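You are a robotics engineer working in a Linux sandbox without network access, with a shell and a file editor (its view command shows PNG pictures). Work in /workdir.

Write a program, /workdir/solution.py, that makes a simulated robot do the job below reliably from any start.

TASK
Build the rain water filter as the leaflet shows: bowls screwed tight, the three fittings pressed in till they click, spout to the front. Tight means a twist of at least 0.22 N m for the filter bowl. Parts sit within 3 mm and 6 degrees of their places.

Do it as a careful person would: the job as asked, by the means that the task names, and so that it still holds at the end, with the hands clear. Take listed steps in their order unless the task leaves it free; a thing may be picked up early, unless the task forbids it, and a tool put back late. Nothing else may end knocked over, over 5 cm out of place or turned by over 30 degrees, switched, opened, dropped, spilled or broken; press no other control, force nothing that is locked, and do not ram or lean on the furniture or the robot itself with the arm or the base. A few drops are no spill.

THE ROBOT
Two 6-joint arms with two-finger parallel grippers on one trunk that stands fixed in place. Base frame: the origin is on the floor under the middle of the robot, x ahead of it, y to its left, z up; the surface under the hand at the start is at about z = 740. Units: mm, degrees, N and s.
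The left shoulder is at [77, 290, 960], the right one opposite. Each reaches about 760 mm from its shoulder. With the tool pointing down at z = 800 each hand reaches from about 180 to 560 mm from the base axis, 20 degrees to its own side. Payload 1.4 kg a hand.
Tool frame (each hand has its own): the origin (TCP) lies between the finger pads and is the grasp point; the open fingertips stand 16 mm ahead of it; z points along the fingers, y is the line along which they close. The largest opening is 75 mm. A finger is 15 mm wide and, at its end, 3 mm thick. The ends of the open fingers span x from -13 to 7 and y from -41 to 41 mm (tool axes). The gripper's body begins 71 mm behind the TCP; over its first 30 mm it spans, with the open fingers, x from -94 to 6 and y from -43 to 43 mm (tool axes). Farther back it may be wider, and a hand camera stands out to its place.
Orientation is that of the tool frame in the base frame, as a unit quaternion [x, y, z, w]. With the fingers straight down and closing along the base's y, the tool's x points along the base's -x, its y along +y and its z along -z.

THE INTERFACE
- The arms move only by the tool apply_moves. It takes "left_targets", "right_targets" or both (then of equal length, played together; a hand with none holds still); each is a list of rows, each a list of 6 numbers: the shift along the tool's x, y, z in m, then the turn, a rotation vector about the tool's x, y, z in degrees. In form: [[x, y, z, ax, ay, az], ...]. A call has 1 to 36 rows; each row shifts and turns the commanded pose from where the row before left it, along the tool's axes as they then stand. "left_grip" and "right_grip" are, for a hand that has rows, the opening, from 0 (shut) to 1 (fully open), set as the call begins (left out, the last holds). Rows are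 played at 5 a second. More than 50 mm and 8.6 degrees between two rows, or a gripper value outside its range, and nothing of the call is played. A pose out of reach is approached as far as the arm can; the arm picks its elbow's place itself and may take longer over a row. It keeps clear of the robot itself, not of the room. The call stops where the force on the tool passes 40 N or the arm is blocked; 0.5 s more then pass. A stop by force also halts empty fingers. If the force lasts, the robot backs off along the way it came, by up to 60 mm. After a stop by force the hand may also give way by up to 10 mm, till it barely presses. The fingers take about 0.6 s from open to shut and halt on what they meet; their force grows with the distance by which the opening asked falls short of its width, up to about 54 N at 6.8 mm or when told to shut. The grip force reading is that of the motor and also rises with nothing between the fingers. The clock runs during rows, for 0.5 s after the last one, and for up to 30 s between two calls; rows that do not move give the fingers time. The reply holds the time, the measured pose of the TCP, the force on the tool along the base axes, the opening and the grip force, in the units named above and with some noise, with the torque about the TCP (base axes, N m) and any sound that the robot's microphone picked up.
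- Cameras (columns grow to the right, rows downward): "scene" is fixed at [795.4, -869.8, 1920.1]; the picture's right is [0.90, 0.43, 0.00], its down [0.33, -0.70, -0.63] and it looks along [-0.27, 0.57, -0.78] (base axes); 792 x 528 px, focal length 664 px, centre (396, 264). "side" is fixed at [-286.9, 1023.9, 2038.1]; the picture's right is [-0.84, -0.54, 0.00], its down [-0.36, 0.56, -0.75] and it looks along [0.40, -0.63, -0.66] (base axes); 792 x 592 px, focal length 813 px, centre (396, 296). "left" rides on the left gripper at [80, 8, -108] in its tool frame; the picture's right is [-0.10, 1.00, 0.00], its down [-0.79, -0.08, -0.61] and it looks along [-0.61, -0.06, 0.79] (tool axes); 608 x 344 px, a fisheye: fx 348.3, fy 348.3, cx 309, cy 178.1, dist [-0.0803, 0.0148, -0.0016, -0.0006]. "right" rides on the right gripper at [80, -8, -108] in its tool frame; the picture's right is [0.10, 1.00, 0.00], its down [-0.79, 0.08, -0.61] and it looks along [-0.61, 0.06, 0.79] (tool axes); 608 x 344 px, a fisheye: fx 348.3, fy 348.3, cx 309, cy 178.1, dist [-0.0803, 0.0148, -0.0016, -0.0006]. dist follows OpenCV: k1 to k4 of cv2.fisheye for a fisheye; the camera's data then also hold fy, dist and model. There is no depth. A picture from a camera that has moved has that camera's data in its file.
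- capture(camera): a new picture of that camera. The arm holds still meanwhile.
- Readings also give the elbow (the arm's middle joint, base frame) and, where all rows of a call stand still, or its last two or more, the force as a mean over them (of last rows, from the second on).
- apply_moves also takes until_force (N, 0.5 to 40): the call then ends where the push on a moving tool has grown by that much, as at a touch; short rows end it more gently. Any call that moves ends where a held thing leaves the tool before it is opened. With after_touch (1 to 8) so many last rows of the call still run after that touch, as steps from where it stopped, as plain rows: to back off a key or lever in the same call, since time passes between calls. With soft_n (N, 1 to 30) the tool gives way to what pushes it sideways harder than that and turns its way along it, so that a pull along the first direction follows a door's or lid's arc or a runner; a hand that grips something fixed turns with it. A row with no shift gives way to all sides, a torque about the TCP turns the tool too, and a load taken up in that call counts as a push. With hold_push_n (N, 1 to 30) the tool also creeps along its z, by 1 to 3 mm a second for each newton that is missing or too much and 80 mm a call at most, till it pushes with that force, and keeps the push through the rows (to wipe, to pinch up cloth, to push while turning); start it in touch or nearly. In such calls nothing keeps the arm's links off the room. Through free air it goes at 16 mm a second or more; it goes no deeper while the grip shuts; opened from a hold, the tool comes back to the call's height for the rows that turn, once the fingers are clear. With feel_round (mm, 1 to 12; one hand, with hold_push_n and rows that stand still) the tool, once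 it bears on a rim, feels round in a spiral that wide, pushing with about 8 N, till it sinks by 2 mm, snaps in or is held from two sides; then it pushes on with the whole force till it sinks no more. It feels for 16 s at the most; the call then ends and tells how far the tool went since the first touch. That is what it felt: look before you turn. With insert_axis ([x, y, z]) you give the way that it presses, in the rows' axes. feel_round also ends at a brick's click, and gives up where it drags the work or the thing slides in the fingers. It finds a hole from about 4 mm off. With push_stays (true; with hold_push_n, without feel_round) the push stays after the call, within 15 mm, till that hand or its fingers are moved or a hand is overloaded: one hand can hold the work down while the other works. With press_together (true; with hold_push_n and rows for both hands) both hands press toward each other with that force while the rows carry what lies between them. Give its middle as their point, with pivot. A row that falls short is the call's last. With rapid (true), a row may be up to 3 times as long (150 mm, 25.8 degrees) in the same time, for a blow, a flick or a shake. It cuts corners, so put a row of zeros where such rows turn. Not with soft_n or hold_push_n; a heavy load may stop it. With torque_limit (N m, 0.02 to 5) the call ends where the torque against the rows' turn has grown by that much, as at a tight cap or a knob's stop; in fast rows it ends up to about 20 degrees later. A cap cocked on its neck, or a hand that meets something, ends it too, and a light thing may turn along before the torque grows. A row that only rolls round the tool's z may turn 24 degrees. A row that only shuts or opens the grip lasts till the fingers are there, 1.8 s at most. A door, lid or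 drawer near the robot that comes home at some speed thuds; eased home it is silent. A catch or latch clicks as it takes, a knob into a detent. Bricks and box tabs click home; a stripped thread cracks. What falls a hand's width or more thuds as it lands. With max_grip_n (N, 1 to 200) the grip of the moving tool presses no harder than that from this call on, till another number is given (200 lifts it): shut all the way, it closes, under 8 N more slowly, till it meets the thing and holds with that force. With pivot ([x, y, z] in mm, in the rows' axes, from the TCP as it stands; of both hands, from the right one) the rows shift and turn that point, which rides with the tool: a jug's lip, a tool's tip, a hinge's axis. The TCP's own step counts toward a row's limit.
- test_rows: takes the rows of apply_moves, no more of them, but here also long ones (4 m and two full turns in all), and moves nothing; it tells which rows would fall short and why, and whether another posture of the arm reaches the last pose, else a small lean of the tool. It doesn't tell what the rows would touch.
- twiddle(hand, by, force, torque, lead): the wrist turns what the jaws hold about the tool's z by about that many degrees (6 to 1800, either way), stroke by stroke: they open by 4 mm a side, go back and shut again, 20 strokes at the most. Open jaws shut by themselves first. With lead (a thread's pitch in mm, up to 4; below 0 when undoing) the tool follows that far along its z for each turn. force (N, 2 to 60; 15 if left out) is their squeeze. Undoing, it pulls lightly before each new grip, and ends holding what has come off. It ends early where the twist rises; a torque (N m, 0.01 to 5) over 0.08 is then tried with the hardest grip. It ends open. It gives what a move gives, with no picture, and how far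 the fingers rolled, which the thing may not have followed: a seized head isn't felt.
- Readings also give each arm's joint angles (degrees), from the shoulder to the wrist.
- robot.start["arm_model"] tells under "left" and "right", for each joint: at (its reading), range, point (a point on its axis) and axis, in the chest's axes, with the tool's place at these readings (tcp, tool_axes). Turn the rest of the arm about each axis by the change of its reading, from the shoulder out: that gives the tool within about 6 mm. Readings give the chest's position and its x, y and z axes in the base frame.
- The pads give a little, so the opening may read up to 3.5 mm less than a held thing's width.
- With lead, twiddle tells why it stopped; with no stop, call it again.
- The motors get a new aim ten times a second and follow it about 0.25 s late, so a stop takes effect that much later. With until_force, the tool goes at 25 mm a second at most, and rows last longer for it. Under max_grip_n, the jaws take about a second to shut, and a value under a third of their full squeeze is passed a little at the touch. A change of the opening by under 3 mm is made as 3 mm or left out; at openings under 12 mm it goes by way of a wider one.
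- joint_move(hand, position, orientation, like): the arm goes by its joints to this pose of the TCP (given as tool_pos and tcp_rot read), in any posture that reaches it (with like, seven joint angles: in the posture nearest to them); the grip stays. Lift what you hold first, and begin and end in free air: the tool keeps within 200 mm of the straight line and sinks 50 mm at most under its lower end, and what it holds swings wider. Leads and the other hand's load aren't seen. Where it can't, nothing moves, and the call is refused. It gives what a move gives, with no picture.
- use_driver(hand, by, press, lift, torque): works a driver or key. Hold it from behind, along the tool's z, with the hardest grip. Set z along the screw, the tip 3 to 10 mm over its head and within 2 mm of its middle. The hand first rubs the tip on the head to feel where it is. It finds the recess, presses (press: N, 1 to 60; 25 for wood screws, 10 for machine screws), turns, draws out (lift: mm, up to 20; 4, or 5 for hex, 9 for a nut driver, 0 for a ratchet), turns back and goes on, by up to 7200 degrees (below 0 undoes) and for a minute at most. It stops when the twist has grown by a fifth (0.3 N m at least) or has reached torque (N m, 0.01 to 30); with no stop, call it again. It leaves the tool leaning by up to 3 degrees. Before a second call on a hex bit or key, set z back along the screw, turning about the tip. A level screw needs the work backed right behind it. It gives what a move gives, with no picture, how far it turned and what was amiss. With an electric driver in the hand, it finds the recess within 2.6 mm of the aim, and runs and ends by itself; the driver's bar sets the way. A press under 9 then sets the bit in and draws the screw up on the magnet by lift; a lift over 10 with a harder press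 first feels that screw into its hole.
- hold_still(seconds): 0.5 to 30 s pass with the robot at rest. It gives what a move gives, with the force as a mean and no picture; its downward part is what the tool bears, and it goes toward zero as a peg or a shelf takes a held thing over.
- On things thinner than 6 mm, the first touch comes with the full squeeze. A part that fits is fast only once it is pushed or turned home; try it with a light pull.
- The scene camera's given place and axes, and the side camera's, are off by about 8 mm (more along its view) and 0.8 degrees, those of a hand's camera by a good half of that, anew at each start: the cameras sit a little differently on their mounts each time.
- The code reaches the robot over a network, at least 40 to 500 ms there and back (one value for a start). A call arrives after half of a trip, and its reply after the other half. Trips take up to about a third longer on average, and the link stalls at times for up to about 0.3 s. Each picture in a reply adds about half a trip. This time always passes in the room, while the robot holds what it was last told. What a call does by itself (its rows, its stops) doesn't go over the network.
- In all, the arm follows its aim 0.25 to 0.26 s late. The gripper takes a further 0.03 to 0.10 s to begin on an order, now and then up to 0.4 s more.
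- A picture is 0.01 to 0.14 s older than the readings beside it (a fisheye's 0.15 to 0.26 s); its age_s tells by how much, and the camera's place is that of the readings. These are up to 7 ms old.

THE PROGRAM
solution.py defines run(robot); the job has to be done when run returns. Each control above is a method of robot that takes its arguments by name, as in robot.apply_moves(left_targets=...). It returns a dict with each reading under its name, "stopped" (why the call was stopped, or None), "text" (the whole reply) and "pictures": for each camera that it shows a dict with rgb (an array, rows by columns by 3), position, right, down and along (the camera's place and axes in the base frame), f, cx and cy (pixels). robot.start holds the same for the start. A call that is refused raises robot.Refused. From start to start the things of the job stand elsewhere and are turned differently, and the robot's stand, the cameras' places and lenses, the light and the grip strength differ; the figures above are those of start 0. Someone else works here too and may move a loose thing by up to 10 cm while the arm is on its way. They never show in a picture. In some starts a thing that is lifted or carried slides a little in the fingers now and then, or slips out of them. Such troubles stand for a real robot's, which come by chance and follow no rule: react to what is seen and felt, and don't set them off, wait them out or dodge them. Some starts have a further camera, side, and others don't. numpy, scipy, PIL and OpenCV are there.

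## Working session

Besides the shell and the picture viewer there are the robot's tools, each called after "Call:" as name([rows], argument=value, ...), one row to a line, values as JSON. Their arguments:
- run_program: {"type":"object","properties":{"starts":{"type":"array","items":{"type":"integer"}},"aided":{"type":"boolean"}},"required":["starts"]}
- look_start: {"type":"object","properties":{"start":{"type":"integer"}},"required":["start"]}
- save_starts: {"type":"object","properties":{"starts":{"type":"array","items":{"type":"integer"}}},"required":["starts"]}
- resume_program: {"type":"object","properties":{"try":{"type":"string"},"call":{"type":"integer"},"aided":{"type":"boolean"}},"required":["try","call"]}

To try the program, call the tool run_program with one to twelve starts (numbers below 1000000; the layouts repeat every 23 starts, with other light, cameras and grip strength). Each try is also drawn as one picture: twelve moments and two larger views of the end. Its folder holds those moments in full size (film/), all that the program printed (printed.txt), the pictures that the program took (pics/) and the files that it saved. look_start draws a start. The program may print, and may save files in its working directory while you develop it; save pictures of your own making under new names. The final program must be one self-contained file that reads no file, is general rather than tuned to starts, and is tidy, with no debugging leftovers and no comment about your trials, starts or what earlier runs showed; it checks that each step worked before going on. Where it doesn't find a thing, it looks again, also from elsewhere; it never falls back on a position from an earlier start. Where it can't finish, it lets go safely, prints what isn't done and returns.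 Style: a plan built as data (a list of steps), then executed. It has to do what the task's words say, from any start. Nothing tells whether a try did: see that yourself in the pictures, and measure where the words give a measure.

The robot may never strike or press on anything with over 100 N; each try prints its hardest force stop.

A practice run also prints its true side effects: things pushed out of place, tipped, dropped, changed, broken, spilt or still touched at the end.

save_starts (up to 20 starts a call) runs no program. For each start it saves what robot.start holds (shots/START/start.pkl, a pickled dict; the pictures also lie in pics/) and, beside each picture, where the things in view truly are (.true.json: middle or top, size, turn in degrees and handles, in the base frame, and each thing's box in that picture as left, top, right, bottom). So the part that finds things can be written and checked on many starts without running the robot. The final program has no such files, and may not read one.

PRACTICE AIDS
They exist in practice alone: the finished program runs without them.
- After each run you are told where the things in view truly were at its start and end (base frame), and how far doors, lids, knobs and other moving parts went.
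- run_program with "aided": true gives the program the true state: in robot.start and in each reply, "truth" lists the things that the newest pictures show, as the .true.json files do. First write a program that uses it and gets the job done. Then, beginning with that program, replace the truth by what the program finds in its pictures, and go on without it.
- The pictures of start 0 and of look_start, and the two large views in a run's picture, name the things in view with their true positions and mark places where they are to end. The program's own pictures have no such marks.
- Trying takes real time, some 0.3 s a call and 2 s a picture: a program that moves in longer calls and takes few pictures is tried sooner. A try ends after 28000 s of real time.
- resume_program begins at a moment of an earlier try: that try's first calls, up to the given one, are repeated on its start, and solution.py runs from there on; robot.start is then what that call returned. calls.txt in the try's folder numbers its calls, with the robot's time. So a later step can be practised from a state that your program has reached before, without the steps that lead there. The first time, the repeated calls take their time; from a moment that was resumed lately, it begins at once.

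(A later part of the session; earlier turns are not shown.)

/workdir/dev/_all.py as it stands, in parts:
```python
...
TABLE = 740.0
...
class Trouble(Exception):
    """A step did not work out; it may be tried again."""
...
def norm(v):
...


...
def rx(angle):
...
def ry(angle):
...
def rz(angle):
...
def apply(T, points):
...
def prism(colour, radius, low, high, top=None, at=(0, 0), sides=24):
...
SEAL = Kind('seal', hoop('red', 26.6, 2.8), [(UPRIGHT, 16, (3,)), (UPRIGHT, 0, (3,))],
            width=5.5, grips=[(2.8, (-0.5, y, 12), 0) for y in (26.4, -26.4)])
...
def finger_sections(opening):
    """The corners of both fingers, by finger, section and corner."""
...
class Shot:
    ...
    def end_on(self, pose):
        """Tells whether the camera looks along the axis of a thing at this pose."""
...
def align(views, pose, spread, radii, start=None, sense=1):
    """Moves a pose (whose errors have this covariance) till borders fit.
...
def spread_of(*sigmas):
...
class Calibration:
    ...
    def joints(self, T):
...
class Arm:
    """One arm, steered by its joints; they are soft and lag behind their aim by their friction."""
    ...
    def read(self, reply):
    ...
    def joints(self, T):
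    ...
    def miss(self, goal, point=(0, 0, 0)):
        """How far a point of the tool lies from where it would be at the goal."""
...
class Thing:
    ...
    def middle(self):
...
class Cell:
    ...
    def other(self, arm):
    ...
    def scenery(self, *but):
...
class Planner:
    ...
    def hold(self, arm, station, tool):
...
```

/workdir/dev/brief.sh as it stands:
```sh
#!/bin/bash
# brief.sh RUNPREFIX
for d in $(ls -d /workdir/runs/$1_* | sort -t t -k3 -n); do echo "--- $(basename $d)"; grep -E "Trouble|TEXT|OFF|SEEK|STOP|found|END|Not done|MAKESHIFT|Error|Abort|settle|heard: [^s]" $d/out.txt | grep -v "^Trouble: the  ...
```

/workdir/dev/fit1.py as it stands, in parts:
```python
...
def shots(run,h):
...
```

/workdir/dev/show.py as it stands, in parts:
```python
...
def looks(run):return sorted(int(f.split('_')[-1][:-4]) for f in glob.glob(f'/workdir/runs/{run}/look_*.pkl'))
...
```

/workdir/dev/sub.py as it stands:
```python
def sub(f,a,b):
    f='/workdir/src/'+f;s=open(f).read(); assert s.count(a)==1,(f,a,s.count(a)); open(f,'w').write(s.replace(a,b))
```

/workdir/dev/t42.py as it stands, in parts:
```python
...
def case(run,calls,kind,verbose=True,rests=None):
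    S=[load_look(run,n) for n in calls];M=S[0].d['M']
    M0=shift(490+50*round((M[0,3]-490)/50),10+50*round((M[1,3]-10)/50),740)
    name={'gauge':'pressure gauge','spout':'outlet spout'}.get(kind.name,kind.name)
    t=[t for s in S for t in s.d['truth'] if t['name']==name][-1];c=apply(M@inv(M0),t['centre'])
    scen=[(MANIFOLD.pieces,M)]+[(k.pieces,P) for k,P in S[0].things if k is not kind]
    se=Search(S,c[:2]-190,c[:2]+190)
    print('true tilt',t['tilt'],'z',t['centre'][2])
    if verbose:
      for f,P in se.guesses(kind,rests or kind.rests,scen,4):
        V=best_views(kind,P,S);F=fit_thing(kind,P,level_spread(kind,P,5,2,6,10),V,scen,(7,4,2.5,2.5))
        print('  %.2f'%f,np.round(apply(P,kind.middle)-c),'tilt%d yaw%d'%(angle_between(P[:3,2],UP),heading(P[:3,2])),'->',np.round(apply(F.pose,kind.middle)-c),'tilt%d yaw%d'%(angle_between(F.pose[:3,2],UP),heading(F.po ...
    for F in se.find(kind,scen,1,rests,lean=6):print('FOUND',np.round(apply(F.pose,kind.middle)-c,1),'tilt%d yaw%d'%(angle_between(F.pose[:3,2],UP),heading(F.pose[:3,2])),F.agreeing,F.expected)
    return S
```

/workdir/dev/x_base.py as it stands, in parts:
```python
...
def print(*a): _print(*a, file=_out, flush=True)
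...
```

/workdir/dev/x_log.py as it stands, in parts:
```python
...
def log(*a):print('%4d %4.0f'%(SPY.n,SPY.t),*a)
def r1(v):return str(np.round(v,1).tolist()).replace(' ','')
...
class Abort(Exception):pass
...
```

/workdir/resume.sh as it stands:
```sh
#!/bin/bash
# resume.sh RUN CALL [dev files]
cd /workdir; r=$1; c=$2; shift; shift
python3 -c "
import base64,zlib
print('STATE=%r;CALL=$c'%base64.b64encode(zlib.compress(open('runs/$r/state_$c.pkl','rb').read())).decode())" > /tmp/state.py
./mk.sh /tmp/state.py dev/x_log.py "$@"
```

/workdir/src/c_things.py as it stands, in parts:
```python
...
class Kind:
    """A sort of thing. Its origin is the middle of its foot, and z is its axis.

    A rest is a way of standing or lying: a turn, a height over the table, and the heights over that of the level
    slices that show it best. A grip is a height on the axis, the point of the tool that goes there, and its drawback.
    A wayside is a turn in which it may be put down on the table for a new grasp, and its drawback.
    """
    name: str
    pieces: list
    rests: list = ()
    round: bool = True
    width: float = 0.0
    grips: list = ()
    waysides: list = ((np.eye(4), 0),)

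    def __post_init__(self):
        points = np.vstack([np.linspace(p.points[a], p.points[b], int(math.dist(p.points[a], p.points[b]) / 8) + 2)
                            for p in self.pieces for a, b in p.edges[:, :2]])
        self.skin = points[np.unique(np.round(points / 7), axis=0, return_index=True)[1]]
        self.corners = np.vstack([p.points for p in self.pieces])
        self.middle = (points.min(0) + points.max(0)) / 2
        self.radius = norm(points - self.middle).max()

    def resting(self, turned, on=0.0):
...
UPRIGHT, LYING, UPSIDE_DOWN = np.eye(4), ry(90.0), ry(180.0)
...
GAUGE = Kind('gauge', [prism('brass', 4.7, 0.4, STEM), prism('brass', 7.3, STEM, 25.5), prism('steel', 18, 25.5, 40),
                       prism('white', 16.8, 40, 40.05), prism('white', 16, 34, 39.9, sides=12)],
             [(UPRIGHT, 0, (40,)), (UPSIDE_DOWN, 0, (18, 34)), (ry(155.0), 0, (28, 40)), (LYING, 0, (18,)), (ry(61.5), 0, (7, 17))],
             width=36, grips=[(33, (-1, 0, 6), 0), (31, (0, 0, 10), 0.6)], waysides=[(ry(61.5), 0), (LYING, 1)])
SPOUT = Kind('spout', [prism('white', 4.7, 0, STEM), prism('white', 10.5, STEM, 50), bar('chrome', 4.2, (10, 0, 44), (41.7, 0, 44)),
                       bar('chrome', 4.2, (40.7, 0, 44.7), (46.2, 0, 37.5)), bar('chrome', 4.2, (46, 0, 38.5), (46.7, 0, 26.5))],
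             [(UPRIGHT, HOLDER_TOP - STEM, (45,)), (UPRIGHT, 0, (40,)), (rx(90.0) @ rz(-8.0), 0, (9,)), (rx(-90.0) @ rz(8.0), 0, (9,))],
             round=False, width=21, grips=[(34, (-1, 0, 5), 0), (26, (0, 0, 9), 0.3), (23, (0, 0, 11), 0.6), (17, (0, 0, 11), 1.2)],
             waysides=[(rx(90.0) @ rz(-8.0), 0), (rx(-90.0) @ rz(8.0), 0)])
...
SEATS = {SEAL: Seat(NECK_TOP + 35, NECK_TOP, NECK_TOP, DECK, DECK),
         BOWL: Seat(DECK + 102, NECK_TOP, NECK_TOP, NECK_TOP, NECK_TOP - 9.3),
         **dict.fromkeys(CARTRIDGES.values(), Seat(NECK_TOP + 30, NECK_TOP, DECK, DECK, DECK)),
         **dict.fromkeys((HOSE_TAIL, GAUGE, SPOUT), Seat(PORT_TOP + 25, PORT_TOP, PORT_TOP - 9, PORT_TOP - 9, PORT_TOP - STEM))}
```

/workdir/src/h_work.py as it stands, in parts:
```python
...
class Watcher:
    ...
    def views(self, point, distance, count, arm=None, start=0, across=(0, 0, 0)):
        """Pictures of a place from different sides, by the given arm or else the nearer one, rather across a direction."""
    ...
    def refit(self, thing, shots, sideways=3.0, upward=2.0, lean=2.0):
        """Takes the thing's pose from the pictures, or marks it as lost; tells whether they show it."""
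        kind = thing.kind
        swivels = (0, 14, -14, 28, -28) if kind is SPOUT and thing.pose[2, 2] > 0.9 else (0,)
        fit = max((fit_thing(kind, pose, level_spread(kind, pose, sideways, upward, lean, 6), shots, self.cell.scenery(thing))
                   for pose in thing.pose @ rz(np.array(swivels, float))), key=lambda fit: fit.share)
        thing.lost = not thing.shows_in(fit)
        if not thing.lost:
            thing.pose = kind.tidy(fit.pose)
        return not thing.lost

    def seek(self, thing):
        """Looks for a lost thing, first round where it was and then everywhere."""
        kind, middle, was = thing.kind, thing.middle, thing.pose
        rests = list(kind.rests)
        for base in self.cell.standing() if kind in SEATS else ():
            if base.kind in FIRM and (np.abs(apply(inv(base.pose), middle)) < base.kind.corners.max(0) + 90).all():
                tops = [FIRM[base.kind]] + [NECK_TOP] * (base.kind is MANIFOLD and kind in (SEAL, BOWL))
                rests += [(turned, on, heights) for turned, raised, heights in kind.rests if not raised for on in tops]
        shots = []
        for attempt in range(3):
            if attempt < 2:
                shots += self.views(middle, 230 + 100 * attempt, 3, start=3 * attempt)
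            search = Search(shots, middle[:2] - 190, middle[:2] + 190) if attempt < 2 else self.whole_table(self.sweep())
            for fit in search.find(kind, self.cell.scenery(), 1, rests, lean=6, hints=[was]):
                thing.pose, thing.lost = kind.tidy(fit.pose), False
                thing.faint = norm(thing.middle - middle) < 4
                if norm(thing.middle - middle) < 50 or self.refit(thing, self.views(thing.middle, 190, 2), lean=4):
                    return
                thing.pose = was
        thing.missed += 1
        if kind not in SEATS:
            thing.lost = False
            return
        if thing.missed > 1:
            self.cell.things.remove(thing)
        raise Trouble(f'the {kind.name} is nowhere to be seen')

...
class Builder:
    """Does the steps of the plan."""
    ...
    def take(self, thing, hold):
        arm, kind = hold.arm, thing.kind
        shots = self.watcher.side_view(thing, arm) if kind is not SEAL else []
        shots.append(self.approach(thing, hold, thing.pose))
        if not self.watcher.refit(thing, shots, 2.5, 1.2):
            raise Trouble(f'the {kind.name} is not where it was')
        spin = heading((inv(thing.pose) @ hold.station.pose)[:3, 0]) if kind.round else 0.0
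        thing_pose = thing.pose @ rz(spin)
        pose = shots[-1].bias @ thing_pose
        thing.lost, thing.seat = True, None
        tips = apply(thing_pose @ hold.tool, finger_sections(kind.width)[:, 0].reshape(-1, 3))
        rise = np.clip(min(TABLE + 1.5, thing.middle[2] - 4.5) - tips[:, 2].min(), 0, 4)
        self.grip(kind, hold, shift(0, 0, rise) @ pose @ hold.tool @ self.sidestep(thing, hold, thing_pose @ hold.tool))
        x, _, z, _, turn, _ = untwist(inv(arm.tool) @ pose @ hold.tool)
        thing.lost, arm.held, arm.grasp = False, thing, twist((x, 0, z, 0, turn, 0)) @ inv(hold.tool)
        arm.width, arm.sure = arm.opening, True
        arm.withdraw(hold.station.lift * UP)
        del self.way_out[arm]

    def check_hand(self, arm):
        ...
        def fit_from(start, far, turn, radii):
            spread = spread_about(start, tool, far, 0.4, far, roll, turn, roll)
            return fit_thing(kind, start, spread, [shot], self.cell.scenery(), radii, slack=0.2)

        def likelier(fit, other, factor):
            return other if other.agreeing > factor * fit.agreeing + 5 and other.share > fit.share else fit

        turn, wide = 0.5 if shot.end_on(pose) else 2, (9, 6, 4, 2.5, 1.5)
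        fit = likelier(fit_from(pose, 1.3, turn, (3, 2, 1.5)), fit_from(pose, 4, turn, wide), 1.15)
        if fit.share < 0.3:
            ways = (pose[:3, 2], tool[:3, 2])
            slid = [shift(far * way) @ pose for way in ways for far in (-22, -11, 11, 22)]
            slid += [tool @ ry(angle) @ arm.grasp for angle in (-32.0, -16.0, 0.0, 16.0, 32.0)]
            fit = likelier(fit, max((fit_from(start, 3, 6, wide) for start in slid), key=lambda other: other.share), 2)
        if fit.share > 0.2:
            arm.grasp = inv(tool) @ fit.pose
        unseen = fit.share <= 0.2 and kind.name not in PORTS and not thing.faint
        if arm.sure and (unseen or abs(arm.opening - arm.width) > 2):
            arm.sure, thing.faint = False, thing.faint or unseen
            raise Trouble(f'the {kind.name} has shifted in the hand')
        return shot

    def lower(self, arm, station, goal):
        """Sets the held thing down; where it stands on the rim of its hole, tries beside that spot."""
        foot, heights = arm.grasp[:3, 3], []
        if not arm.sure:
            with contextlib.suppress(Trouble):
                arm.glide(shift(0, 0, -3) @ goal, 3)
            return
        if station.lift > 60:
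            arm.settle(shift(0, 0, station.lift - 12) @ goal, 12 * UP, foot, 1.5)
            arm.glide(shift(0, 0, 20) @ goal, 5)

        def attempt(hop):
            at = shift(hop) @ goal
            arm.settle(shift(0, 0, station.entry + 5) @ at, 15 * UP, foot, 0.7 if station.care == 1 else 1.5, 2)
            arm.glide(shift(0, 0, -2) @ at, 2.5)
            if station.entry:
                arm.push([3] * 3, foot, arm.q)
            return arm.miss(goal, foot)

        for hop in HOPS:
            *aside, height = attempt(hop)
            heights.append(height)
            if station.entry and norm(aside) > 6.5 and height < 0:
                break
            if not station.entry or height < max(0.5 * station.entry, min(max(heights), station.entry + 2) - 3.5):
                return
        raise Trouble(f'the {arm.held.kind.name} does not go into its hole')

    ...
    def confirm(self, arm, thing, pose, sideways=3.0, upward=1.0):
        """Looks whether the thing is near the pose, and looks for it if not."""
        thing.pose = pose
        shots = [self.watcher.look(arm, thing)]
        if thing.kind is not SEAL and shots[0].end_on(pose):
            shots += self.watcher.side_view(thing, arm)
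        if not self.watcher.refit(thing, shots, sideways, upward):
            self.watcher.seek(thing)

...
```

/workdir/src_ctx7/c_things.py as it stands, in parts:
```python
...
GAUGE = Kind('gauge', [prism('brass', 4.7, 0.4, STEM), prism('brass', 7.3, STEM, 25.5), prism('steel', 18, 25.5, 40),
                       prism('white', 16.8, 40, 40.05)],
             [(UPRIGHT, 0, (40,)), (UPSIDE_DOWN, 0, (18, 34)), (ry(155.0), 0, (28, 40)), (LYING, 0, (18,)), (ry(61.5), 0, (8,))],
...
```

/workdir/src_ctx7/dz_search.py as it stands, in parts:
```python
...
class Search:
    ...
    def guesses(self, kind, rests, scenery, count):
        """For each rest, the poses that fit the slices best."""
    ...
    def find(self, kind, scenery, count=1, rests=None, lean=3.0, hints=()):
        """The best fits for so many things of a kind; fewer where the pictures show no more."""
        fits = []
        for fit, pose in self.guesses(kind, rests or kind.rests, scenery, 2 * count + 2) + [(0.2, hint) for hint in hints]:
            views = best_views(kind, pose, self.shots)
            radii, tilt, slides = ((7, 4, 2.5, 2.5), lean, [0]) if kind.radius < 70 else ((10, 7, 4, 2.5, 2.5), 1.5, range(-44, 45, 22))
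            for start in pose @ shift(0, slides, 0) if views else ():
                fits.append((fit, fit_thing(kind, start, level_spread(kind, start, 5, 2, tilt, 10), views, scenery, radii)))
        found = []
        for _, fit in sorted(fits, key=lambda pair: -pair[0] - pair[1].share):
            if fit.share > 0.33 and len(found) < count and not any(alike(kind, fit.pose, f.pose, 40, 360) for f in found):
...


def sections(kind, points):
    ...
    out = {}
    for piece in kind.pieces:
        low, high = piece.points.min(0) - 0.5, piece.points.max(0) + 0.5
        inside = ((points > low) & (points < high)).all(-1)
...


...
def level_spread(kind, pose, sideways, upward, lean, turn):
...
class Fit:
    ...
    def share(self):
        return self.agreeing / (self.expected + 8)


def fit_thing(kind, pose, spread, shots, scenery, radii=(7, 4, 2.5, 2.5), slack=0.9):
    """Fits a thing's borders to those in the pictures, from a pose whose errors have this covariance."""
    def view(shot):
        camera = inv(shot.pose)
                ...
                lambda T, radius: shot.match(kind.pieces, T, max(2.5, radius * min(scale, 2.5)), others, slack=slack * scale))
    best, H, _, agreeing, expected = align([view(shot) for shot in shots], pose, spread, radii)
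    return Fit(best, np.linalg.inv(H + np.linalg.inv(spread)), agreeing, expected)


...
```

View /workdir/v/a.png

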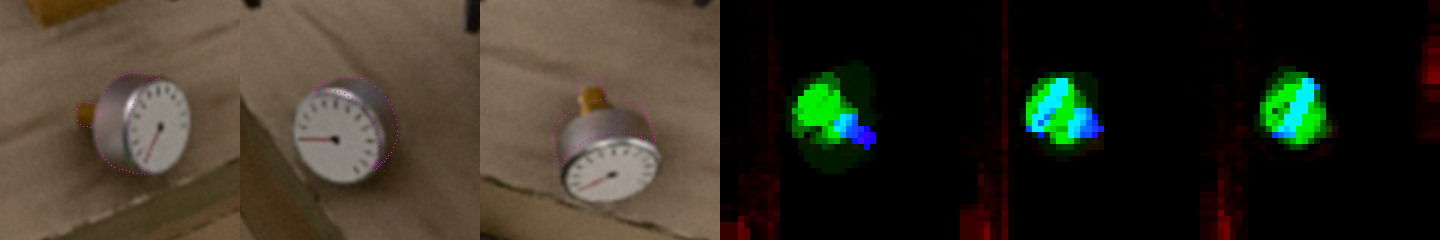

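```bash
cd /workdir; export OMP_NUM_THREADS=1 OPENBLAS_NUM_THREADS=1; cat > /tmp/ed.py <<'EOF'
exec(open('/workdir/dev/sub.py').read())
sub('c_things.py', "prism('white', 16.8, 40, 40.05), prism('white', 16, 34, 39.9, sides=12)],", "prism('white', 16.8, 40, 40.05)],")
sub('c_things.py', "(ry(61.5), 0, (7, 17))]", "(ry(61.5), 0, (7, 19))]")
sub('c_things.py', "waysides=[(ry(61.5), 0), (LYING, 1)])", "waysides=[(ry(61.5), 0), (LYING, 1)],\n             blur=[prism('white', 15, 28, 52)])")
sub('c_things.py', "    waysides: list = ((np.eye(4), 0),)\n", "    waysides: list = ((np.eye(4), 0),)\n    blur: list = ()\n")
sub('c_things.py', "for a new grasp, and its drawback.\n", "for a new grasp, and its drawback.\n    Blur is the room that a flat piece seems to fill in the slices.\n")
sub('c_things.py', "(rx(90.0) @ rz(-8.0), 0, (9,)), (rx(-90.0) @ rz(8.0), 0, (9,))],", "(rx(90.0) @ rz(-8.0), 0, (9,)), (rx(-90.0) @ rz(8.0), 0, (9,)),\n              (ry(-90.0), 0, (12,))],")
sub('dz_search.py', "    for piece in kind.pieces:\n        low, high", "    for piece in [*kind.pieces, *kind.blur]:\n        low, high")
sub('dz_search.py', "self.guesses(kind, rests or kind.rests, scenery, 2 * count + 2)", "self.guesses(kind, rests or kind.rests, scenery, 16 if kind is GAUGE else 2 * count + 2)")
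sub('dz_search.py', "key=lambda pair: -pair[0] - pair[1].share):", "key=lambda pair: -pair[0] - 1.5 * pair[1].agreeing / (pair[1].expected + 40)):")
sub('dz_search.py', '''        return self.agreeing / (self.expected + 8)
''', '''        return self.agreeing / (self.expected + 8)

    def unless(self, other, factor):
        """This fit, or the other where that is so many times better."""
        return other if other.agreeing > factor * self.agreeing + 5 and other.share > self.share else self
''')
sub('dz_search.py', '''    best, H, _, agreeing, expected = align([view(shot) for shot in shots], pose, spread, radii)
''', '''    spread = spread + spread_of(0, 0, 0, 0, 0, 5 * (kind is SPOUT))
    best, H, _, agreeing, expected = align([view(shot) for shot in shots], pose, spread, radii)
''')
sub('h_work.py', '''        kind = thing.kind
        swivels = (0, 14, -14, 28, -28) if kind is SPOUT and thing.pose[2, 2] > 0.9 else (0,)
        fit = max((fit_thing(kind, pose, level_spread(kind, pose, sideways, upward, lean, 6), shots, self.cell.scenery(thing))
                   for pose in thing.pose @ rz(np.array(swivels, float))), key=lambda fit: fit.share)
''', '''        kind, scenery = thing.kind, self.cell.scenery(thing)

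        def best_of(*spins):
            return max((fit_thing(kind, pose, level_spread(kind, pose, sideways, upward, lean, 6), shots, scenery)
                        for pose in thing.pose @ rz(np.array(spins, float))), key=lambda fit: fit.share)

        fit = best_of(0)
        if kind is SPOUT:
            fit = fit.unless(best_of(14, -14, 28, -28), 1.05)
            fit = fit.unless(best_of(*range(45, 316, 15)), 1.2) if fit.share < 0.55 else fit
''')
sub('h_work.py', '''        def likelier(fit, other, factor):
            return other if other.agreeing > factor * fit.agreeing + 5 and other.share > fit.share else fit

''', '')
sub('h_work.py', "likelier(fit_from(pose, 1.3, turn, (3, 2, 1.5)), fit_from(pose, 4, turn, wide), 1.15)", "fit_from(pose, 1.3, turn, (3, 2, 1.5)).unless(fit_from(pose, 4, turn, wide), 1.15)")
sub('h_work.py', "likelier(fit, max((fit_from(start, 3, 6, wide) for start in slid), key=lambda other: other.share), 2)", "fit.unless(max((fit_from(start, 3, 6, wide) for start in slid), key=lambda other: other.share), 2)")
sub('h_work.py', "search.find(kind, self.cell.scenery(), 1, rests, lean=6, hints=[was])", "search.find(kind, self.cell.scenery(), 3 if kind in SEATS else 1, rests, lean=6, hints=[was])")
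EOF
python3 /tmp/ed.py; cat > /tmp/t.py <<'EOF'
exec(open('/workdir/dev/t42.py').read())
import time
for c in ([727,729,731],[775,777,779],[821,823,825],[845,847,849],[851,854,857]):t=time.time();case('036_start50',c,GAUGE,False);print('%.1f s'%(time.time()-t))
case('036_start52',[647,649,651],GAUGE,False)
case('036_start52',[660,662,664],GAUGE,False)
print(looks('036_start50')[-40:])
case('036_start50',[1006,1008,1010],SPOUT,False)
EOF
sed -i 's/se.find(kind,scen,1,rests,lean=6)/se.find(kind,scen,3,rests,lean=6)/' dev/t42.py; python3 /tmp/t.py
```

```text
true tilt 61 z 753.0
FOUND [-60.8 -88.7  12.3] tilt149 yaw-51 13 23
FOUND [-0.4  0.2  1.1] tilt59 yaw-152 32 70
3.8 s
true tilt 61 z 753.0
FOUND [-61.1 -86.9  12.4] tilt149 yaw-53 14 26
FOUND [ -62.6 -187.5   13.7] tilt156 yaw22 12 27
FOUND [0.1 0.6 0.6] tilt60 yaw-151 31 72
3.4 s
true tilt 62 z 753.0
FOUND [-3.7  1.4  0.2] tilt58 yaw0 56 116
FOUND [-104.5   94.1   12. ] tilt154 yaw-70 14 34
1.6 s
true tilt 61 z 753.0
FOUND [-2.2  1.6  1.1] tilt59 yaw-18 61 122
FOUND [-116.2   94.6   12.4] tilt154 yaw-69 10 22
1.2 s
true tilt 61 z 753.0
FOUND [ 0.7 -0.9  1.5] tilt64 yaw-23 38 71
FOUND [-126.3 -186.9   12.4] tilt156 yaw-31 15 19
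FOUND [-142.4  -56.8   12.2] tilt157 yaw-39 11 23
2.9 s
true tilt 90 z 758.0
FOUND [-3.1  1.8  0.9] tilt91 yaw63 57 109
true tilt 90 z 758.0
FOUND [-2.   0.8 -0.4] tilt89 yaw58 68 118
[854, 857, 859, 861, 864, 868, 884, 886, 989, 1003, 1006, 1008, 1010, 1012, 1015, 1026, 1039, 1043, 1054, 1056, 1058, 1061, 1075, 1077, 1079, 1082, 1086, 1094, 1096, 1119, 1121, 1138, 1145, 1147, 1153, 1155, 1157, 1159, 1166, 1168]
true tilt 90 z 771.0
FOUND [-7.7 -0.2 -0.7] tilt89 yaw75 126 277
```

```bash
cd /workdir; export OMP_NUM_THREADS=1 OPENBLAS_NUM_THREADS=1; cat > /tmp/ed.py <<'EOF'
exec(open('/workdir/dev/sub.py').read())
sub('h_work.py', '''                if norm(thing.middle - middle) < 50 or self.refit(thing, self.views(thing.middle, 190, 2), lean=4):
                    return
                thing.pose = was
''', '''                with contextlib.suppress(Trouble):
                    if norm(thing.middle - middle) < 50 or self.refit(thing, self.views(thing.middle, 190, 2), lean=4):
                        return
                thing.pose, thing.lost = was, True
''')
sub('h_work.py', "        if thing.kind is not SEAL and shots[0].end_on(pose):", "        if thing.kind is SPOUT or (thing.kind is not SEAL and shots[0].end_on(pose)):")
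EOF
python3 /tmp/ed.py; cat > dev/x_verb.py <<'EOF'
VERB=True
_g=Builder.grip
def grip(b,k,h,g,*a):
    global VERB
    VERB=True;arm=h.arm;_p=Arm.play
    def play(s,*x,**kk):
        try:_p(s,*x,**kk)
        finally:log('     miss',r1(s.miss(g)),'dq',r1(s.q-s.joints(g)))
    Arm.play=play
    try:_g(b,k,h,g,*a)
    finally:Arm.play=_p
    raise Abort()
VERB=False
Builder.grip=grip
EOF
./resume.sh 036_start47 470 dev/x_verb.py
```

```text
(no output)
```

Call:
resume_program(try="runs/036_start47", call=470, aided=true)

```text
start 47: the program ran to its end; ended at 1148 s after 33 calls; force stops 1, the hardest at 40 N; side effects: fb bowl0 is still touched; picture: runs/037_start47/film.png
truly, at the start (base frame, mm): rubber seal middle [332.0, 123.0, 759.0], turned -80.0 degrees; pleated cartridge middle [598.0, 166.0, 781.0], turned -166.0 degrees; rubber seal middle [348.0, 35.0, 759.0], turned -80.0 degrees; carbon cartridge middle [502.0, 228.0, 781.0], turned 58.0 degrees; rubber seal middle [364.0, -54.0, 759.0], turned -80.0 degrees; resin cartridge middle [365.0, 237.0, 781.0], turned 167.0 degrees; filter bowl middle [677.0, -335.0, 768.0], turned -106.0 degrees; filter bowl middle [484.0, -554.0, 768.0], turned -132.0 degrees; filter bowl middle [569.0, -439.0, 768.0], turned 176.0 degrees; hose tail middle [305.0, -297.0, 750.0], turned -23.0 degrees; pressure gauge middle [465.0, -49.0, 760.0], turned 119.0 degrees; outlet spout middle [387.0, -412.0, 775.0], turned -25.0 degrees; seal rest middle [348.0, 35.0, 748.0], turned -80.0 degrees; fittings holder middle [390.0, -327.0, 751.0], turned -85.0 degrees
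truly, at the end (base frame, mm): rubber seal middle [540.0, -150.0, 775.0], turned -113.0 degrees; pleated cartridge middle [539.0, -55.0, 813.0], turned 174.0 degrees; rubber seal middle [540.0, -55.0, 775.0], turned -89.0 degrees; carbon cartridge middle [541.0, -150.0, 813.0], turned 62.0 degrees; rubber seal middle [540.0, -245.0, 775.0], turned 174.0 degrees; resin cartridge middle [540.0, -245.0, 813.0], turned 113.0 degrees; filter bowl middle [677.0, -335.0, 768.0], turned -77.0 degrees; filter bowl middle [540.0, -55.0, 827.0], turned 170.0 degrees; filter bowl middle [540.0, -150.0, 827.0], turned -101.0 degrees; hose tail middle [305.0, -297.0, 750.0], turned -23.0 degrees; pressure gauge middle [465.0, -49.0, 760.0], turned 119.0 degrees; outlet spout middle [387.0, -412.0, 775.0], turned -25.0 degrees; fittings holder middle [390.0, -327.0, 751.0], turned -85.0 degrees; leaflet middle [787.0, -28.0, 873.0], turned -93.0 degrees
```

```bash
cd /workdir; export OMP_NUM_THREADS=1 OPENBLAS_NUM_THREADS=1; cut -c1-190 runs/037_start47/out.txt | grep -v "^ *File\|^    [a-z_]" | head -50; python3 dev/show.py 036_start47 full 60 474 476
```

```text
 471 1067 == place bowl -105.0 cpu0
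 471 1067  take bowl r q[-10,63,67,15,54,-82] tilt47 roll-29 o68 back
 477 1088   aim at[679,-335,772] tilt91 | true-est[-2.0,-0.2,-3.7] tilt91 191/413
 478 1090    OFF r aim [-11.0,60.0,70.3,14.4,54.6,-81.8] d [-0.0,1.3,-1.7,-0.9,0.9,0.6] F [-11.3,1.9,2.7] 2
 478 1090      miss [-17.7,-3.9,13.4] dq [-1.0,-4.6,5.2,1.2,-1.3,-1.7]
 479 1092    OFF r aim [-9.4,64.4,65.8,13.2,55.8,-80.2] d [0.6,1.8,-1.1,-1.1,0.8,0.3] F [-12.4,1.2,3.7] 7
 479 1092      miss [0.3,-2.1,5.4] dq [-0.2,-0.7,0.2,0.1,-0.0,0.2]
 480 1093    OFF r aim [-12.2,57.1,71.9,16.3,52.9,-83.0] d [-0.2,-1.7,0.6,1.1,-1.0,-0.6] F [9.9,-1.8,-3.4] 2
 480 1093      miss [-14.9,-15.2,15.3] dq [-1.9,-4.3,4.5,0.9,-1.0,-1.6]
 481 1095    OFF r aim [-9.2,65.0,65.7,13.1,55.8,-80.3] d [0.8,2.2,-0.9,-1.2,0.9,0.5] F [-13.6,0.9,5.0] 7
 481 1095      miss [1.2,-2.4,5.1] dq [-0.2,-0.5,-0.1,0.1,-0.1,-0.1]
 482 1096    OFF r aim [-12.2,57.1,71.9,16.3,52.9,-83.0] d [-0.2,-1.9,1.4,0.5,-1.0,-0.6] F [10.0,-2.8,-3.0] 2
 482 1096      miss [-13.4,-15.8,16.7] dq [-2.0,-4.1,3.8,1.5,-0.9,-1.6]
 483 1098 STOP stopped in row 4 (right hand): the force on the tool passed its limit at 40 N (the readings are from after the stop); the commanded pose is now the measured one
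 483 1098      miss [-5.5,-3.1,5.5] dq [-0.6,-1.6,1.8,0.4,-0.7,-1.1]
Trouble: the right arm was stopped: stopped in row 4 (right hand): the force on the tool passed its limit at 40 N (the readings are from after the stop); the commanded pose is now the measur
 483 1098  recover
 484 1099 TEXT stops so far: 1, the hardest at 40 N
 484 1099    OFF l aim [-38.5,-1.4,95.9,75.8,90.6,0.6] d [0.1,-0.0,0.2,0.0,0.1,0.1] F [-0.3,-0.1,-0.3] 4
 486 1102    OFF r aim [-10.5,61.6,68.5,14.6,54.2,-81.9] d [0.0,0.0,-0.1,0.1,-0.0,0.0] F [-0.3,-0.0,-0.1] 4
 487 1103    OFF r aim [-10.2,62.3,68.1,13.9,54.6,-81.6] d [0.2,0.7,-0.4,-0.5,0.4,0.3] F [-5.6,0.0,1.5] 2
 488 1104    OFF r aim [-10.2,62.3,68.1,13.9,54.6,-81.6] d [0.2,0.7,-0.4,-0.5,0.4,0.3] F [-5.6,0.9,1.5] 3
 489 1107    OFF r aim [-15.3,50.1,77.9,19.2,51.1,-86.8] d [-0.5,-1.7,0.8,0.7,-1.1,-0.8] F [9.9,-2.1,-2.5] 12
 489 1107 == place bowl -105.0 cpu3
 489 1107  SEEK bowl at[679,-335,772] tilt91 | true-est[-2.0,-0.2,-3.5] tilt91 191/413
 491 1116    OFF r aim [5.5,61.9,35.2,65.4,108.5,53.0] d [0.3,0.9,-0.4,0.2,0.8,0.5] F [-8.7,-1.4,-0.3] 39
 493 1123    OFF r aim [-12.4,58.8,37.0,62.4,72.0,-34.2] d [-0.4,-1.7,0.3,-0.4,-0.9,-0.8] F [12.4,-2.4,1.0] 27
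 495 1127    OFF r aim [-3.4,55.2,41.7,59.8,90.0,7.0] d [0.4,-1.4,-0.1,-0.1,0.7,0.6] F [15.1,-1.7,2.2] 15
 496 1127   found at[678,-335,770] tilt91 | true-est[-1.0,0.4,-2.3] tilt91 257/421
 496 1127  take bowl r q[-5,60,68,17,71,-79] tilt37 roll-29 o75 back
 497 1135    OFF r aim [-2.1,64.9,39.6,48.9,94.7,17.4] d [0.3,1.3,-0.0,-1.2,0.4,0.5] F [-10.6,-0.1,0.3] 8
 499 1142    OFF r aim [-8.2,46.8,79.4,17.6,69.5,-81.3] d [-0.5,-1.9,0.7,-0.9,-0.8,-0.6] F [9.2,-0.4,-2.2] 30
 500 1142   aim at[678,-335,771] tilt91 | true-est[-1.0,0.1,-2.8] tilt91 180/352
 501 1144    OFF r aim [-5.4,56.4,72.4,16.7,71.9,-78.2] d [0.3,1.0,-1.1,-0.5,0.9,0.7] F [-11.4,-0.2,1.0] 2
 501 1144      miss [-17.1,-1.8,13.5] dq [-0.7,-4.7,5.3,0.7,-1.4,-1.4]
 502 1146    OFF r aim [-4.5,61.6,67.2,15.5,73.1,-77.0] d [0.4,1.6,-1.3,-0.8,0.7,0.7] F [-12.4,0.4,2.4] 7
 502 1146      miss [-0.8,0.4,-0.3] dq [0.0,-0.2,0.4,-0.2,0.0,-0.2]
 503 1148    OFF r aim [-4.5,61.6,67.2,15.5,73.1,-77.0] d [0.4,1.5,-1.2,-0.7,0.4,0.2] F [-11.5,0.3,2.6] 5
 503 1148      miss [-0.4,0.2,-0.4] dq [0.1,-0.1,0.3,-0.3,0.3,0.3]
 503 1148   gripped 54.8 miss [-0.4,0.2,-0.4] 
Traceback (most recent call last):
```

View /workdir/v/a.png

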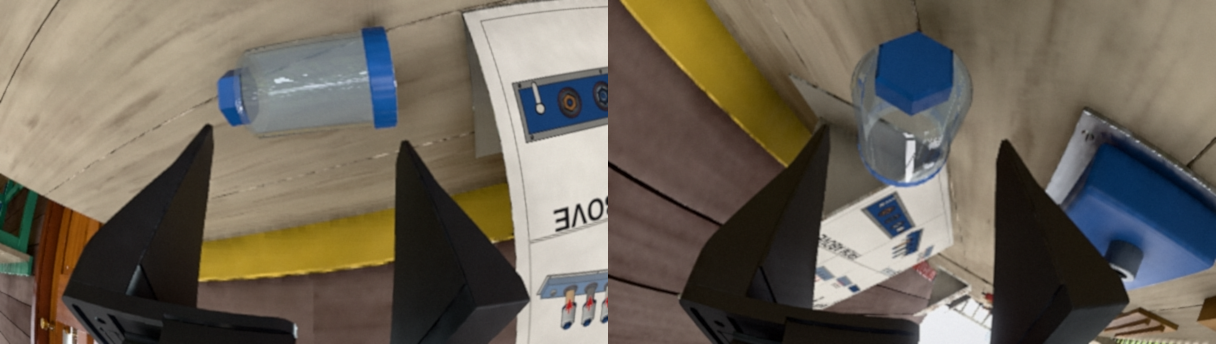

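```bash
cd /workdir; export OMP_NUM_THREADS=1 OPENBLAS_NUM_THREADS=1; cat > /tmp/ed.py <<'EOF'
exec(open('/workdir/dev/sub.py').read())
sub('h_work.py', '''        tips = apply(thing_pose @ hold.tool, finger_sections(kind.width)[:, 0].reshape(-1, 3))
        rise = np.clip(min(TABLE + 1.5, thing.middle[2] - 4.5) - tips[:, 2].min(), 0, 4)
''', '''        tips = apply(thing_pose @ hold.tool, finger_sections(hold.opening)[:, 0].reshape(-1, 3))
        floor = np.clip(apply(thing_pose, kind.corners)[:, 2].min(), TABLE, TABLE + 4)
        rise = np.clip(min(floor + 1.5, thing.middle[2] - 4.5) - tips[:, 2].min(), 0, 2 + kind.width / 10)
''')
sub('h_work.py', '''0.7 if station.care == 1 else 1.5, 2)
''', '''0.7 if station.care == 1 else 1.5, 2)
            if station.entry and arm.miss(at, foot)[2] > station.entry + 8.5:
                raise Trouble(f'the {arm.held.kind.name} touches sooner than it should')
''')
EOF
python3 /tmp/ed.py; grep -h "settle" runs/03[56]_*/out.txt runs/029_*/out.txt | grep -o "\[[^][]*\]\] F" | tr -d '[]F' | awk -F, '$3>3.2' | head -20; ./mk.sh dev/x_log.py
```

```text
0.8,-1.9,4.0 
-1.8,-2.0,3.9 
0.8,-1.8,3.7 
1.9,-1.6,3.4 
1.5,-1.6,3.7 
```

Call:
run_program(starts=[55,56,59,60,61,62,47,50,57,58,67,68], aided=true)

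```text
start 55: the program ran to its end; ended at 2146 s after 765 calls; force stops 0; side effects: none; picture: runs/038_start55/film.png
truly, at the start (base frame, mm): rubber seal middle [349.0, 260.0, 759.0], turned -76.0 degrees; pleated cartridge middle [629.0, 204.0, 781.0], turned -161.0 degrees; rubber seal middle [370.0, 173.0, 759.0], turned -76.0 degrees; carbon cartridge middle [395.0, 371.0, 781.0], turned -39.0 degrees; rubber seal middle [392.0, 85.0, 759.0], turned -76.0 degrees; resin cartridge middle [547.0, 248.0, 781.0], turned 117.0 degrees; filter bowl middle [635.0, -348.0, 789.0], turned -108.0 degrees; filter bowl middle [550.0, -492.0, 768.0], turned 92.0 degrees; filter bowl middle [461.0, -358.0, 768.0], turned 19.0 degrees; hose tail middle [435.0, -141.0, 750.0], turned -5.0 degrees; pressure gauge middle [636.0, 2.0, 760.0], turned 97.0 degrees; outlet spout middle [377.0, -227.0, 748.0], turned -21.0 degrees; fittings holder middle [359.0, -132.0, 751.0], turned -57.0 degrees; seal rest middle [370.0, 173.0, 748.0], turned -76.0 degrees
truly, at the end (base frame, mm): rubber seal middle [540.0, 46.0, 775.0], turned 122.0 degrees; pleated cartridge middle [539.0, 45.0, 813.0], turned -166.0 degrees; rubber seal middle [541.0, -50.0, 775.0], turned -112.0 degrees; carbon cartridge middle [540.0, -50.0, 813.0], turned -28.0 degrees; rubber seal middle [540.0, -146.0, 775.0], turned -109.0 degrees; resin cartridge middle [540.0, -146.0, 813.0], turned 67.0 degrees; filter bowl middle [540.0, 45.0, 827.0], turned -103.0 degrees; filter bowl middle [540.0, -50.0, 827.0], turned 171.0 degrees; filter bowl middle [540.0, -145.0, 827.0], turned -100.0 degrees; hose tail middle [540.0, 157.0, 798.0], turned 14.0 degrees; pressure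 gauge middle [540.0, 110.0, 794.0], turned 19.0 degrees; outlet spout middle [519.0, -218.0, 800.0], turned -90.0 degrees; seal rest middle [368.0, 170.0, 748.0], turned -77.0 degrees; fittings holder middle [361.0, -131.0, 751.0], turned -56.0 degrees

start 56: the simulator could not run this start; take another

start 59: the simulator could not run this start; take another

start 60: the program ran to its end; ended at 2458 s after 1012 calls; force stops 0; side effects: none; picture: runs/038_start60/film.png
truly, at the start (base frame, mm): rubber seal middle [427.0, 297.0, 759.0], turned -90.0 degrees; pleated cartridge middle [706.0, 181.0, 781.0], turned 39.0 degrees; rubber seal middle [427.0, 207.0, 759.0], turned -90.0 degrees; carbon cartridge middle [541.0, 280.0, 781.0], turned -132.0 degrees; rubber seal middle [426.0, 117.0, 759.0], turned -90.0 degrees; resin cartridge middle [301.0, 233.0, 781.0], turned -104.0 degrees; filter bowl middle [614.0, -342.0, 789.0], turned -87.0 degrees; filter bowl middle [496.0, -453.0, 789.0], turned -125.0 degrees; filter bowl middle [488.0, -346.0, 789.0], turned -63.0 degrees; hose tail middle [295.0, -286.0, 750.0], turned -49.0 degrees; pressure gauge middle [466.0, -18.0, 760.0], turned -30.0 degrees; outlet spout middle [387.0, -347.0, 775.0], turned -26.0 degrees; fittings holder middle [392.0, -262.0, 751.0], turned -86.0 degrees; seal rest middle [427.0, 207.0, 748.0], turned -90.0 degrees
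truly, at the end (base frame, mm): rubber seal middle [540.0, -49.0, 775.0], turned -98.0 degrees; pleated cartridge middle [539.0, 45.0, 813.0], turned 29.0 degrees; rubber seal middle [540.0, 45.0, 775.0], turned 126.0 degrees; carbon cartridge middle [540.0, -50.0, 813.0], turned -163.0 degrees; rubber seal middle [539.0, -145.0, 775.0], turned -112.0 degrees; resin cartridge middle [540.0, -145.0, 813.0], turned 18.0 degrees; filter bowl middle [540.0, -145.0, 827.0], turned -92.0 degrees; filter bowl middle [540.0, 45.0, 827.0], turned -139.0 degrees; filter bowl middle [540.0, -50.0, 827.0], turned -82.0 degrees; hose tail middle [540.0, 157.0, 798.0], turned 98.0 degrees; pressure gauge middle [540.0, 110.0, 794.0], turned -109.0 degrees; outlet spout middle [519.0, -218.0, 800.0], turned -90.0 degrees; fittings holder middle [392.0, -263.0, 751.0], turned -86.0 degrees; seal rest middle [429.0, 206.0, 748.0], turned -90.0 degrees

start 61: the program ran to its end; ended at 1942 s after 697 calls; force stops 0; side effects: none; picture: runs/038_start61/film.png
truly, at the start (base frame, mm): rubber seal middle [347.0, 179.0, 759.0], turned -93.0 degrees; pleated cartridge middle [557.0, 286.0, 781.0], turned -129.0 degrees; rubber seal middle [342.0, 89.0, 759.0], turned -93.0 degrees; carbon cartridge middle [643.0, 39.0, 781.0], turned 12.0 degrees; rubber seal middle [337.0, -1.0, 759.0], turned -93.0 degrees; resin cartridge middle [511.0, 202.0, 781.0], turned -12.0 degrees; filter bowl middle [609.0, -352.0, 789.0], turned -54.0 degrees; filter bowl middle [492.0, -526.0, 789.0], turned -60.0 degrees; filter bowl middle [469.0, -406.0, 789.0], turned -90.0 degrees; hose tail middle [434.0, 126.0, 750.0], turned 136.0 degrees; pressure gauge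 middle [295.0, -410.0, 760.0], turned 17.0 degrees; outlet spout middle [447.0, -297.0, 748.0], turned 33.0 degrees; seal rest middle [342.0, 89.0, 748.0], turned -93.0 degrees; fittings holder middle [370.0, -260.0, 751.0], turned -90.0 degrees
truly, at the end (base frame, mm): rubber seal middle [541.0, -5.0, 775.0], turned 128.0 degrees; pleated cartridge middle [540.0, -6.0, 813.0], turned -172.0 degrees; rubber seal middle [540.0, -99.0, 775.0], turned 168.0 degrees; carbon cartridge middle [539.0, -100.0, 813.0], turned 7.0 degrees; rubber seal middle [540.0, -194.0, 775.0], turned 167.0 degrees; resin cartridge middle [540.0, -195.0, 813.0], turned -48.0 degrees; filter bowl middle [540.0, -195.0, 827.0], turned -71.0 degrees; filter bowl middle [540.0, -100.0, 827.0], turned -78.0 degrees; filter bowl middle [540.0, -5.0, 827.0], turned -104.0 degrees; hose tail middle [540.0, 107.0, 798.0], turned 88.0 degrees; pressure gauge middle [540.0, 60.0, 794.0], turned 97.0 degrees; outlet spout middle [447.0, -297.0, 748.0], turned 33.0 degrees; fittings holder middle [370.0, -260.0, 751.0], turned -90.0 degrees

start 62: the simulator could not run this start; take another

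start 47: the simulator could not run this start; take another

start 50: the simulator could not run this start; take another

start 57: the simulator could not run this start; take another

start 58: the simulator could not run this start; take another

start 67: the simulator could not run this start; take another

start 68: the simulator could not run this start; take another
```

```bash
cd /workdir; ls runs | grep 038; df -h /workdir | tail -1; du -sh runs; free -m; dev/brief.sh 038 30; ps aux --sort=-%mem | head -5 | cut -c1-150
```

```text
038_start47
038_start50
038_start55
038_start56
038_start57
038_start58
038_start59
038_start60
038_start61
038_start62
038_start67
038_start68
/dev/vda        252G  4.1G   78G   6% /
2.4G	runs
               total        used        free      shared  buff/cache   available
Mem:            3984         307        3753          13          95        3677
Swap:              0           0           0
--- 038_start47
--- 038_start50
--- 038_start55
 236  652    settle [[-2.0,-2.3,-5.8],[-2.3,-1.1,-6.7],[-1.0,0.4,-2.9]] F [13.2,10.5,2.2]
 378 1052  SEEK bowl at[540,-50,836] tilt0 | true-est[0.0,0.0,-0.1] tilt0 24/139
 384 1070   found at[540,-50,835] tilt0 | true-est[-0.1,-0.2,0.8] tilt0 248/436
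 765 2146 END pics 89 cpu155
--- 038_start56
--- 038_start57
--- 038_start58
--- 038_start59
--- 038_start60
Trouble: something is in the way of the right arm.
 148  377 STOP stopped in row 6 (right hand): the held thing left the tool
 154  388  SEEK resin cartridge at[374,-508,781] tilt0 | true-est[-4.8,-1.6,3.0] tilt11 61/128
 164  419   found at[341,-444,757] tilt90 | true-est[-0.6,1.1,1.3] tilt90 242/249
 223  554    settle [[-7.8,-4.2,-1.4],[-1.8,0.3,-2.1],[-1.7,0.7,-1.9],[-2.1,1.4,-1.4],[-2.1,1.8,-1.6],[-1.5,0.9,-2.8]] F [1.2,0.4,2.9]
 289  704    settle [[-3.1,-1.9,-8.0],[-2.7,-0.8,-5.4],[-1.5,0.5,-2.3]] F [11.2,10.2,1.5]
 303  730  SEEK bowl at[540,45,836] tilt0 | true-est[0.0,0.0,-9.1] tilt0 32/160
 310  751   found at[540,45,827] tilt0 | true-est[-0.2,0.4,0.4] tilt0 257/432
 329  800    settle [[-4.6,3.9,-9.3],[-0.9,1.5,-3.4]] F [13.0,-6.4,1.1]
 348  834    settle [[-5.7,3.1,-4.9],[-3.1,-1.4,-2.5],[-1.4,1.4,-2.4],[-1.2,1.1,-1.3],[-2.4,0.5,-2.6],[-2.4,0.8,-3.3]] F [0.8,1.0,2.3]
Trouble: the bowl is not where it was.
 466 1124  SEEK bowl at[488,-346,789] tilt0 | true-est[-39.6,-77.5,0.0] tilt0 17/365
 476 1157   found at[449,-425,788] tilt0 | true-est[-0.9,1.0,1.2] tilt0 203/349
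Trouble: the fingers have not got the hose tail's barb.
 803 1974  SEEK hose tail at[540,157,799] tilt0 | true-est[0.2,-0.1,-0.4] tilt0 126/130
 810 1995   found at[541,157,797] tilt0 | true-est[-0.6,0.2,1.7] tilt0 84/125
Trouble: the fingers have not got the hose tail's barb.
 823 2024  SEEK hose tail at[541,157,797] tilt0 | true-est[-0.6,0.2,1.7] tilt0 84/125
 830 2046   found at[540,157,798] tilt0 | true-est[-0.3,0.1,1.2] tilt0 92/124
Trouble: the fingers have not got the hose tail's barb.
 844 2073  SEEK hose tail at[540,157,798] tilt0 | true-est[-0.3,0.1,1.2] tilt0 16/18
 850 2089   found at[540,157,798] tilt0 | true-est[-0.3,0.2,1.2] tilt0 92/126
 893 2183    settle [[-3.5,2.4,-2.8],[-2.6,0.9,-3.9],[-1.9,-0.0,-1.8]] F [0.8,0.7,2.9]
Trouble: the fingers have not got the hose tail's barb.
 965 2352  SEEK hose tail at[540,157,798] tilt0 | true-est[-0.3,0.2,1.2] tilt0 23/39
 971 2367   found at[540,157,798] tilt0 | true-est[-0.3,0.2,1.3] tilt0 97/127
Trouble: the fingers have not got the hose tail's barb.
 985 2395  SEEK hose tail at[540,157,798] tilt0 | true-est[-0.3,0.2,1.3] tilt0 97/127
 991 2412   found at[540,157,798] tilt0 | true-est[0.0,-0.3,1.1] tilt0 91/129
1012 2458 END pics 123 cpu178
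--- 038_start61
 217  592    settle [[-3.3,-0.8,-4.1],[0.8,0.7,4.8],[0.5,0.3,-2.9]] F [10.5,6.6,1.4]
Trouble: a pose is out of reach of the right arm.
 680 1861  SEEK spout at[439,-253,768] tilt90 yaw122 | true-est[8.1,-44.0,-19.9] tilt90 yaw33 112/214
 686 1881   found at[431,-260,771] tilt95 yaw54 | true-est[16.1,-37.5,-23.4] tilt90 yaw33 130/265
Trouble: there is no grasp for the spout.
Trouble: there is no grasp for the spout.
Trouble: there is no grasp for the spout.
Trouble: there is no grasp for the spout.
Trouble: there is no grasp for the spout.
Not done: the spout pressed in.
 697 1942 END pics 73 cpu167
--- 038_start62
--- 038_start67
--- 038_start68
USER       PID %CPU %MEM    VSZ   RSS TTY      STAT START   TIME COMMAND
root         1  0.6  0.3  66496 14256 ?        S<Ll 06:05   3:21 /process_api --firecracker-init --addr 0.0.0.0:2024 --max-ws-buffer-size 32768 --bloc
agent     8909  0.0  0.1   7112  4216 ?        R    14:40   0:00 ps aux --sort=-%mem
agent     8911  0.0  0.0   7696  3340 ?        S    14:40   0:00 cut -c1-150
```

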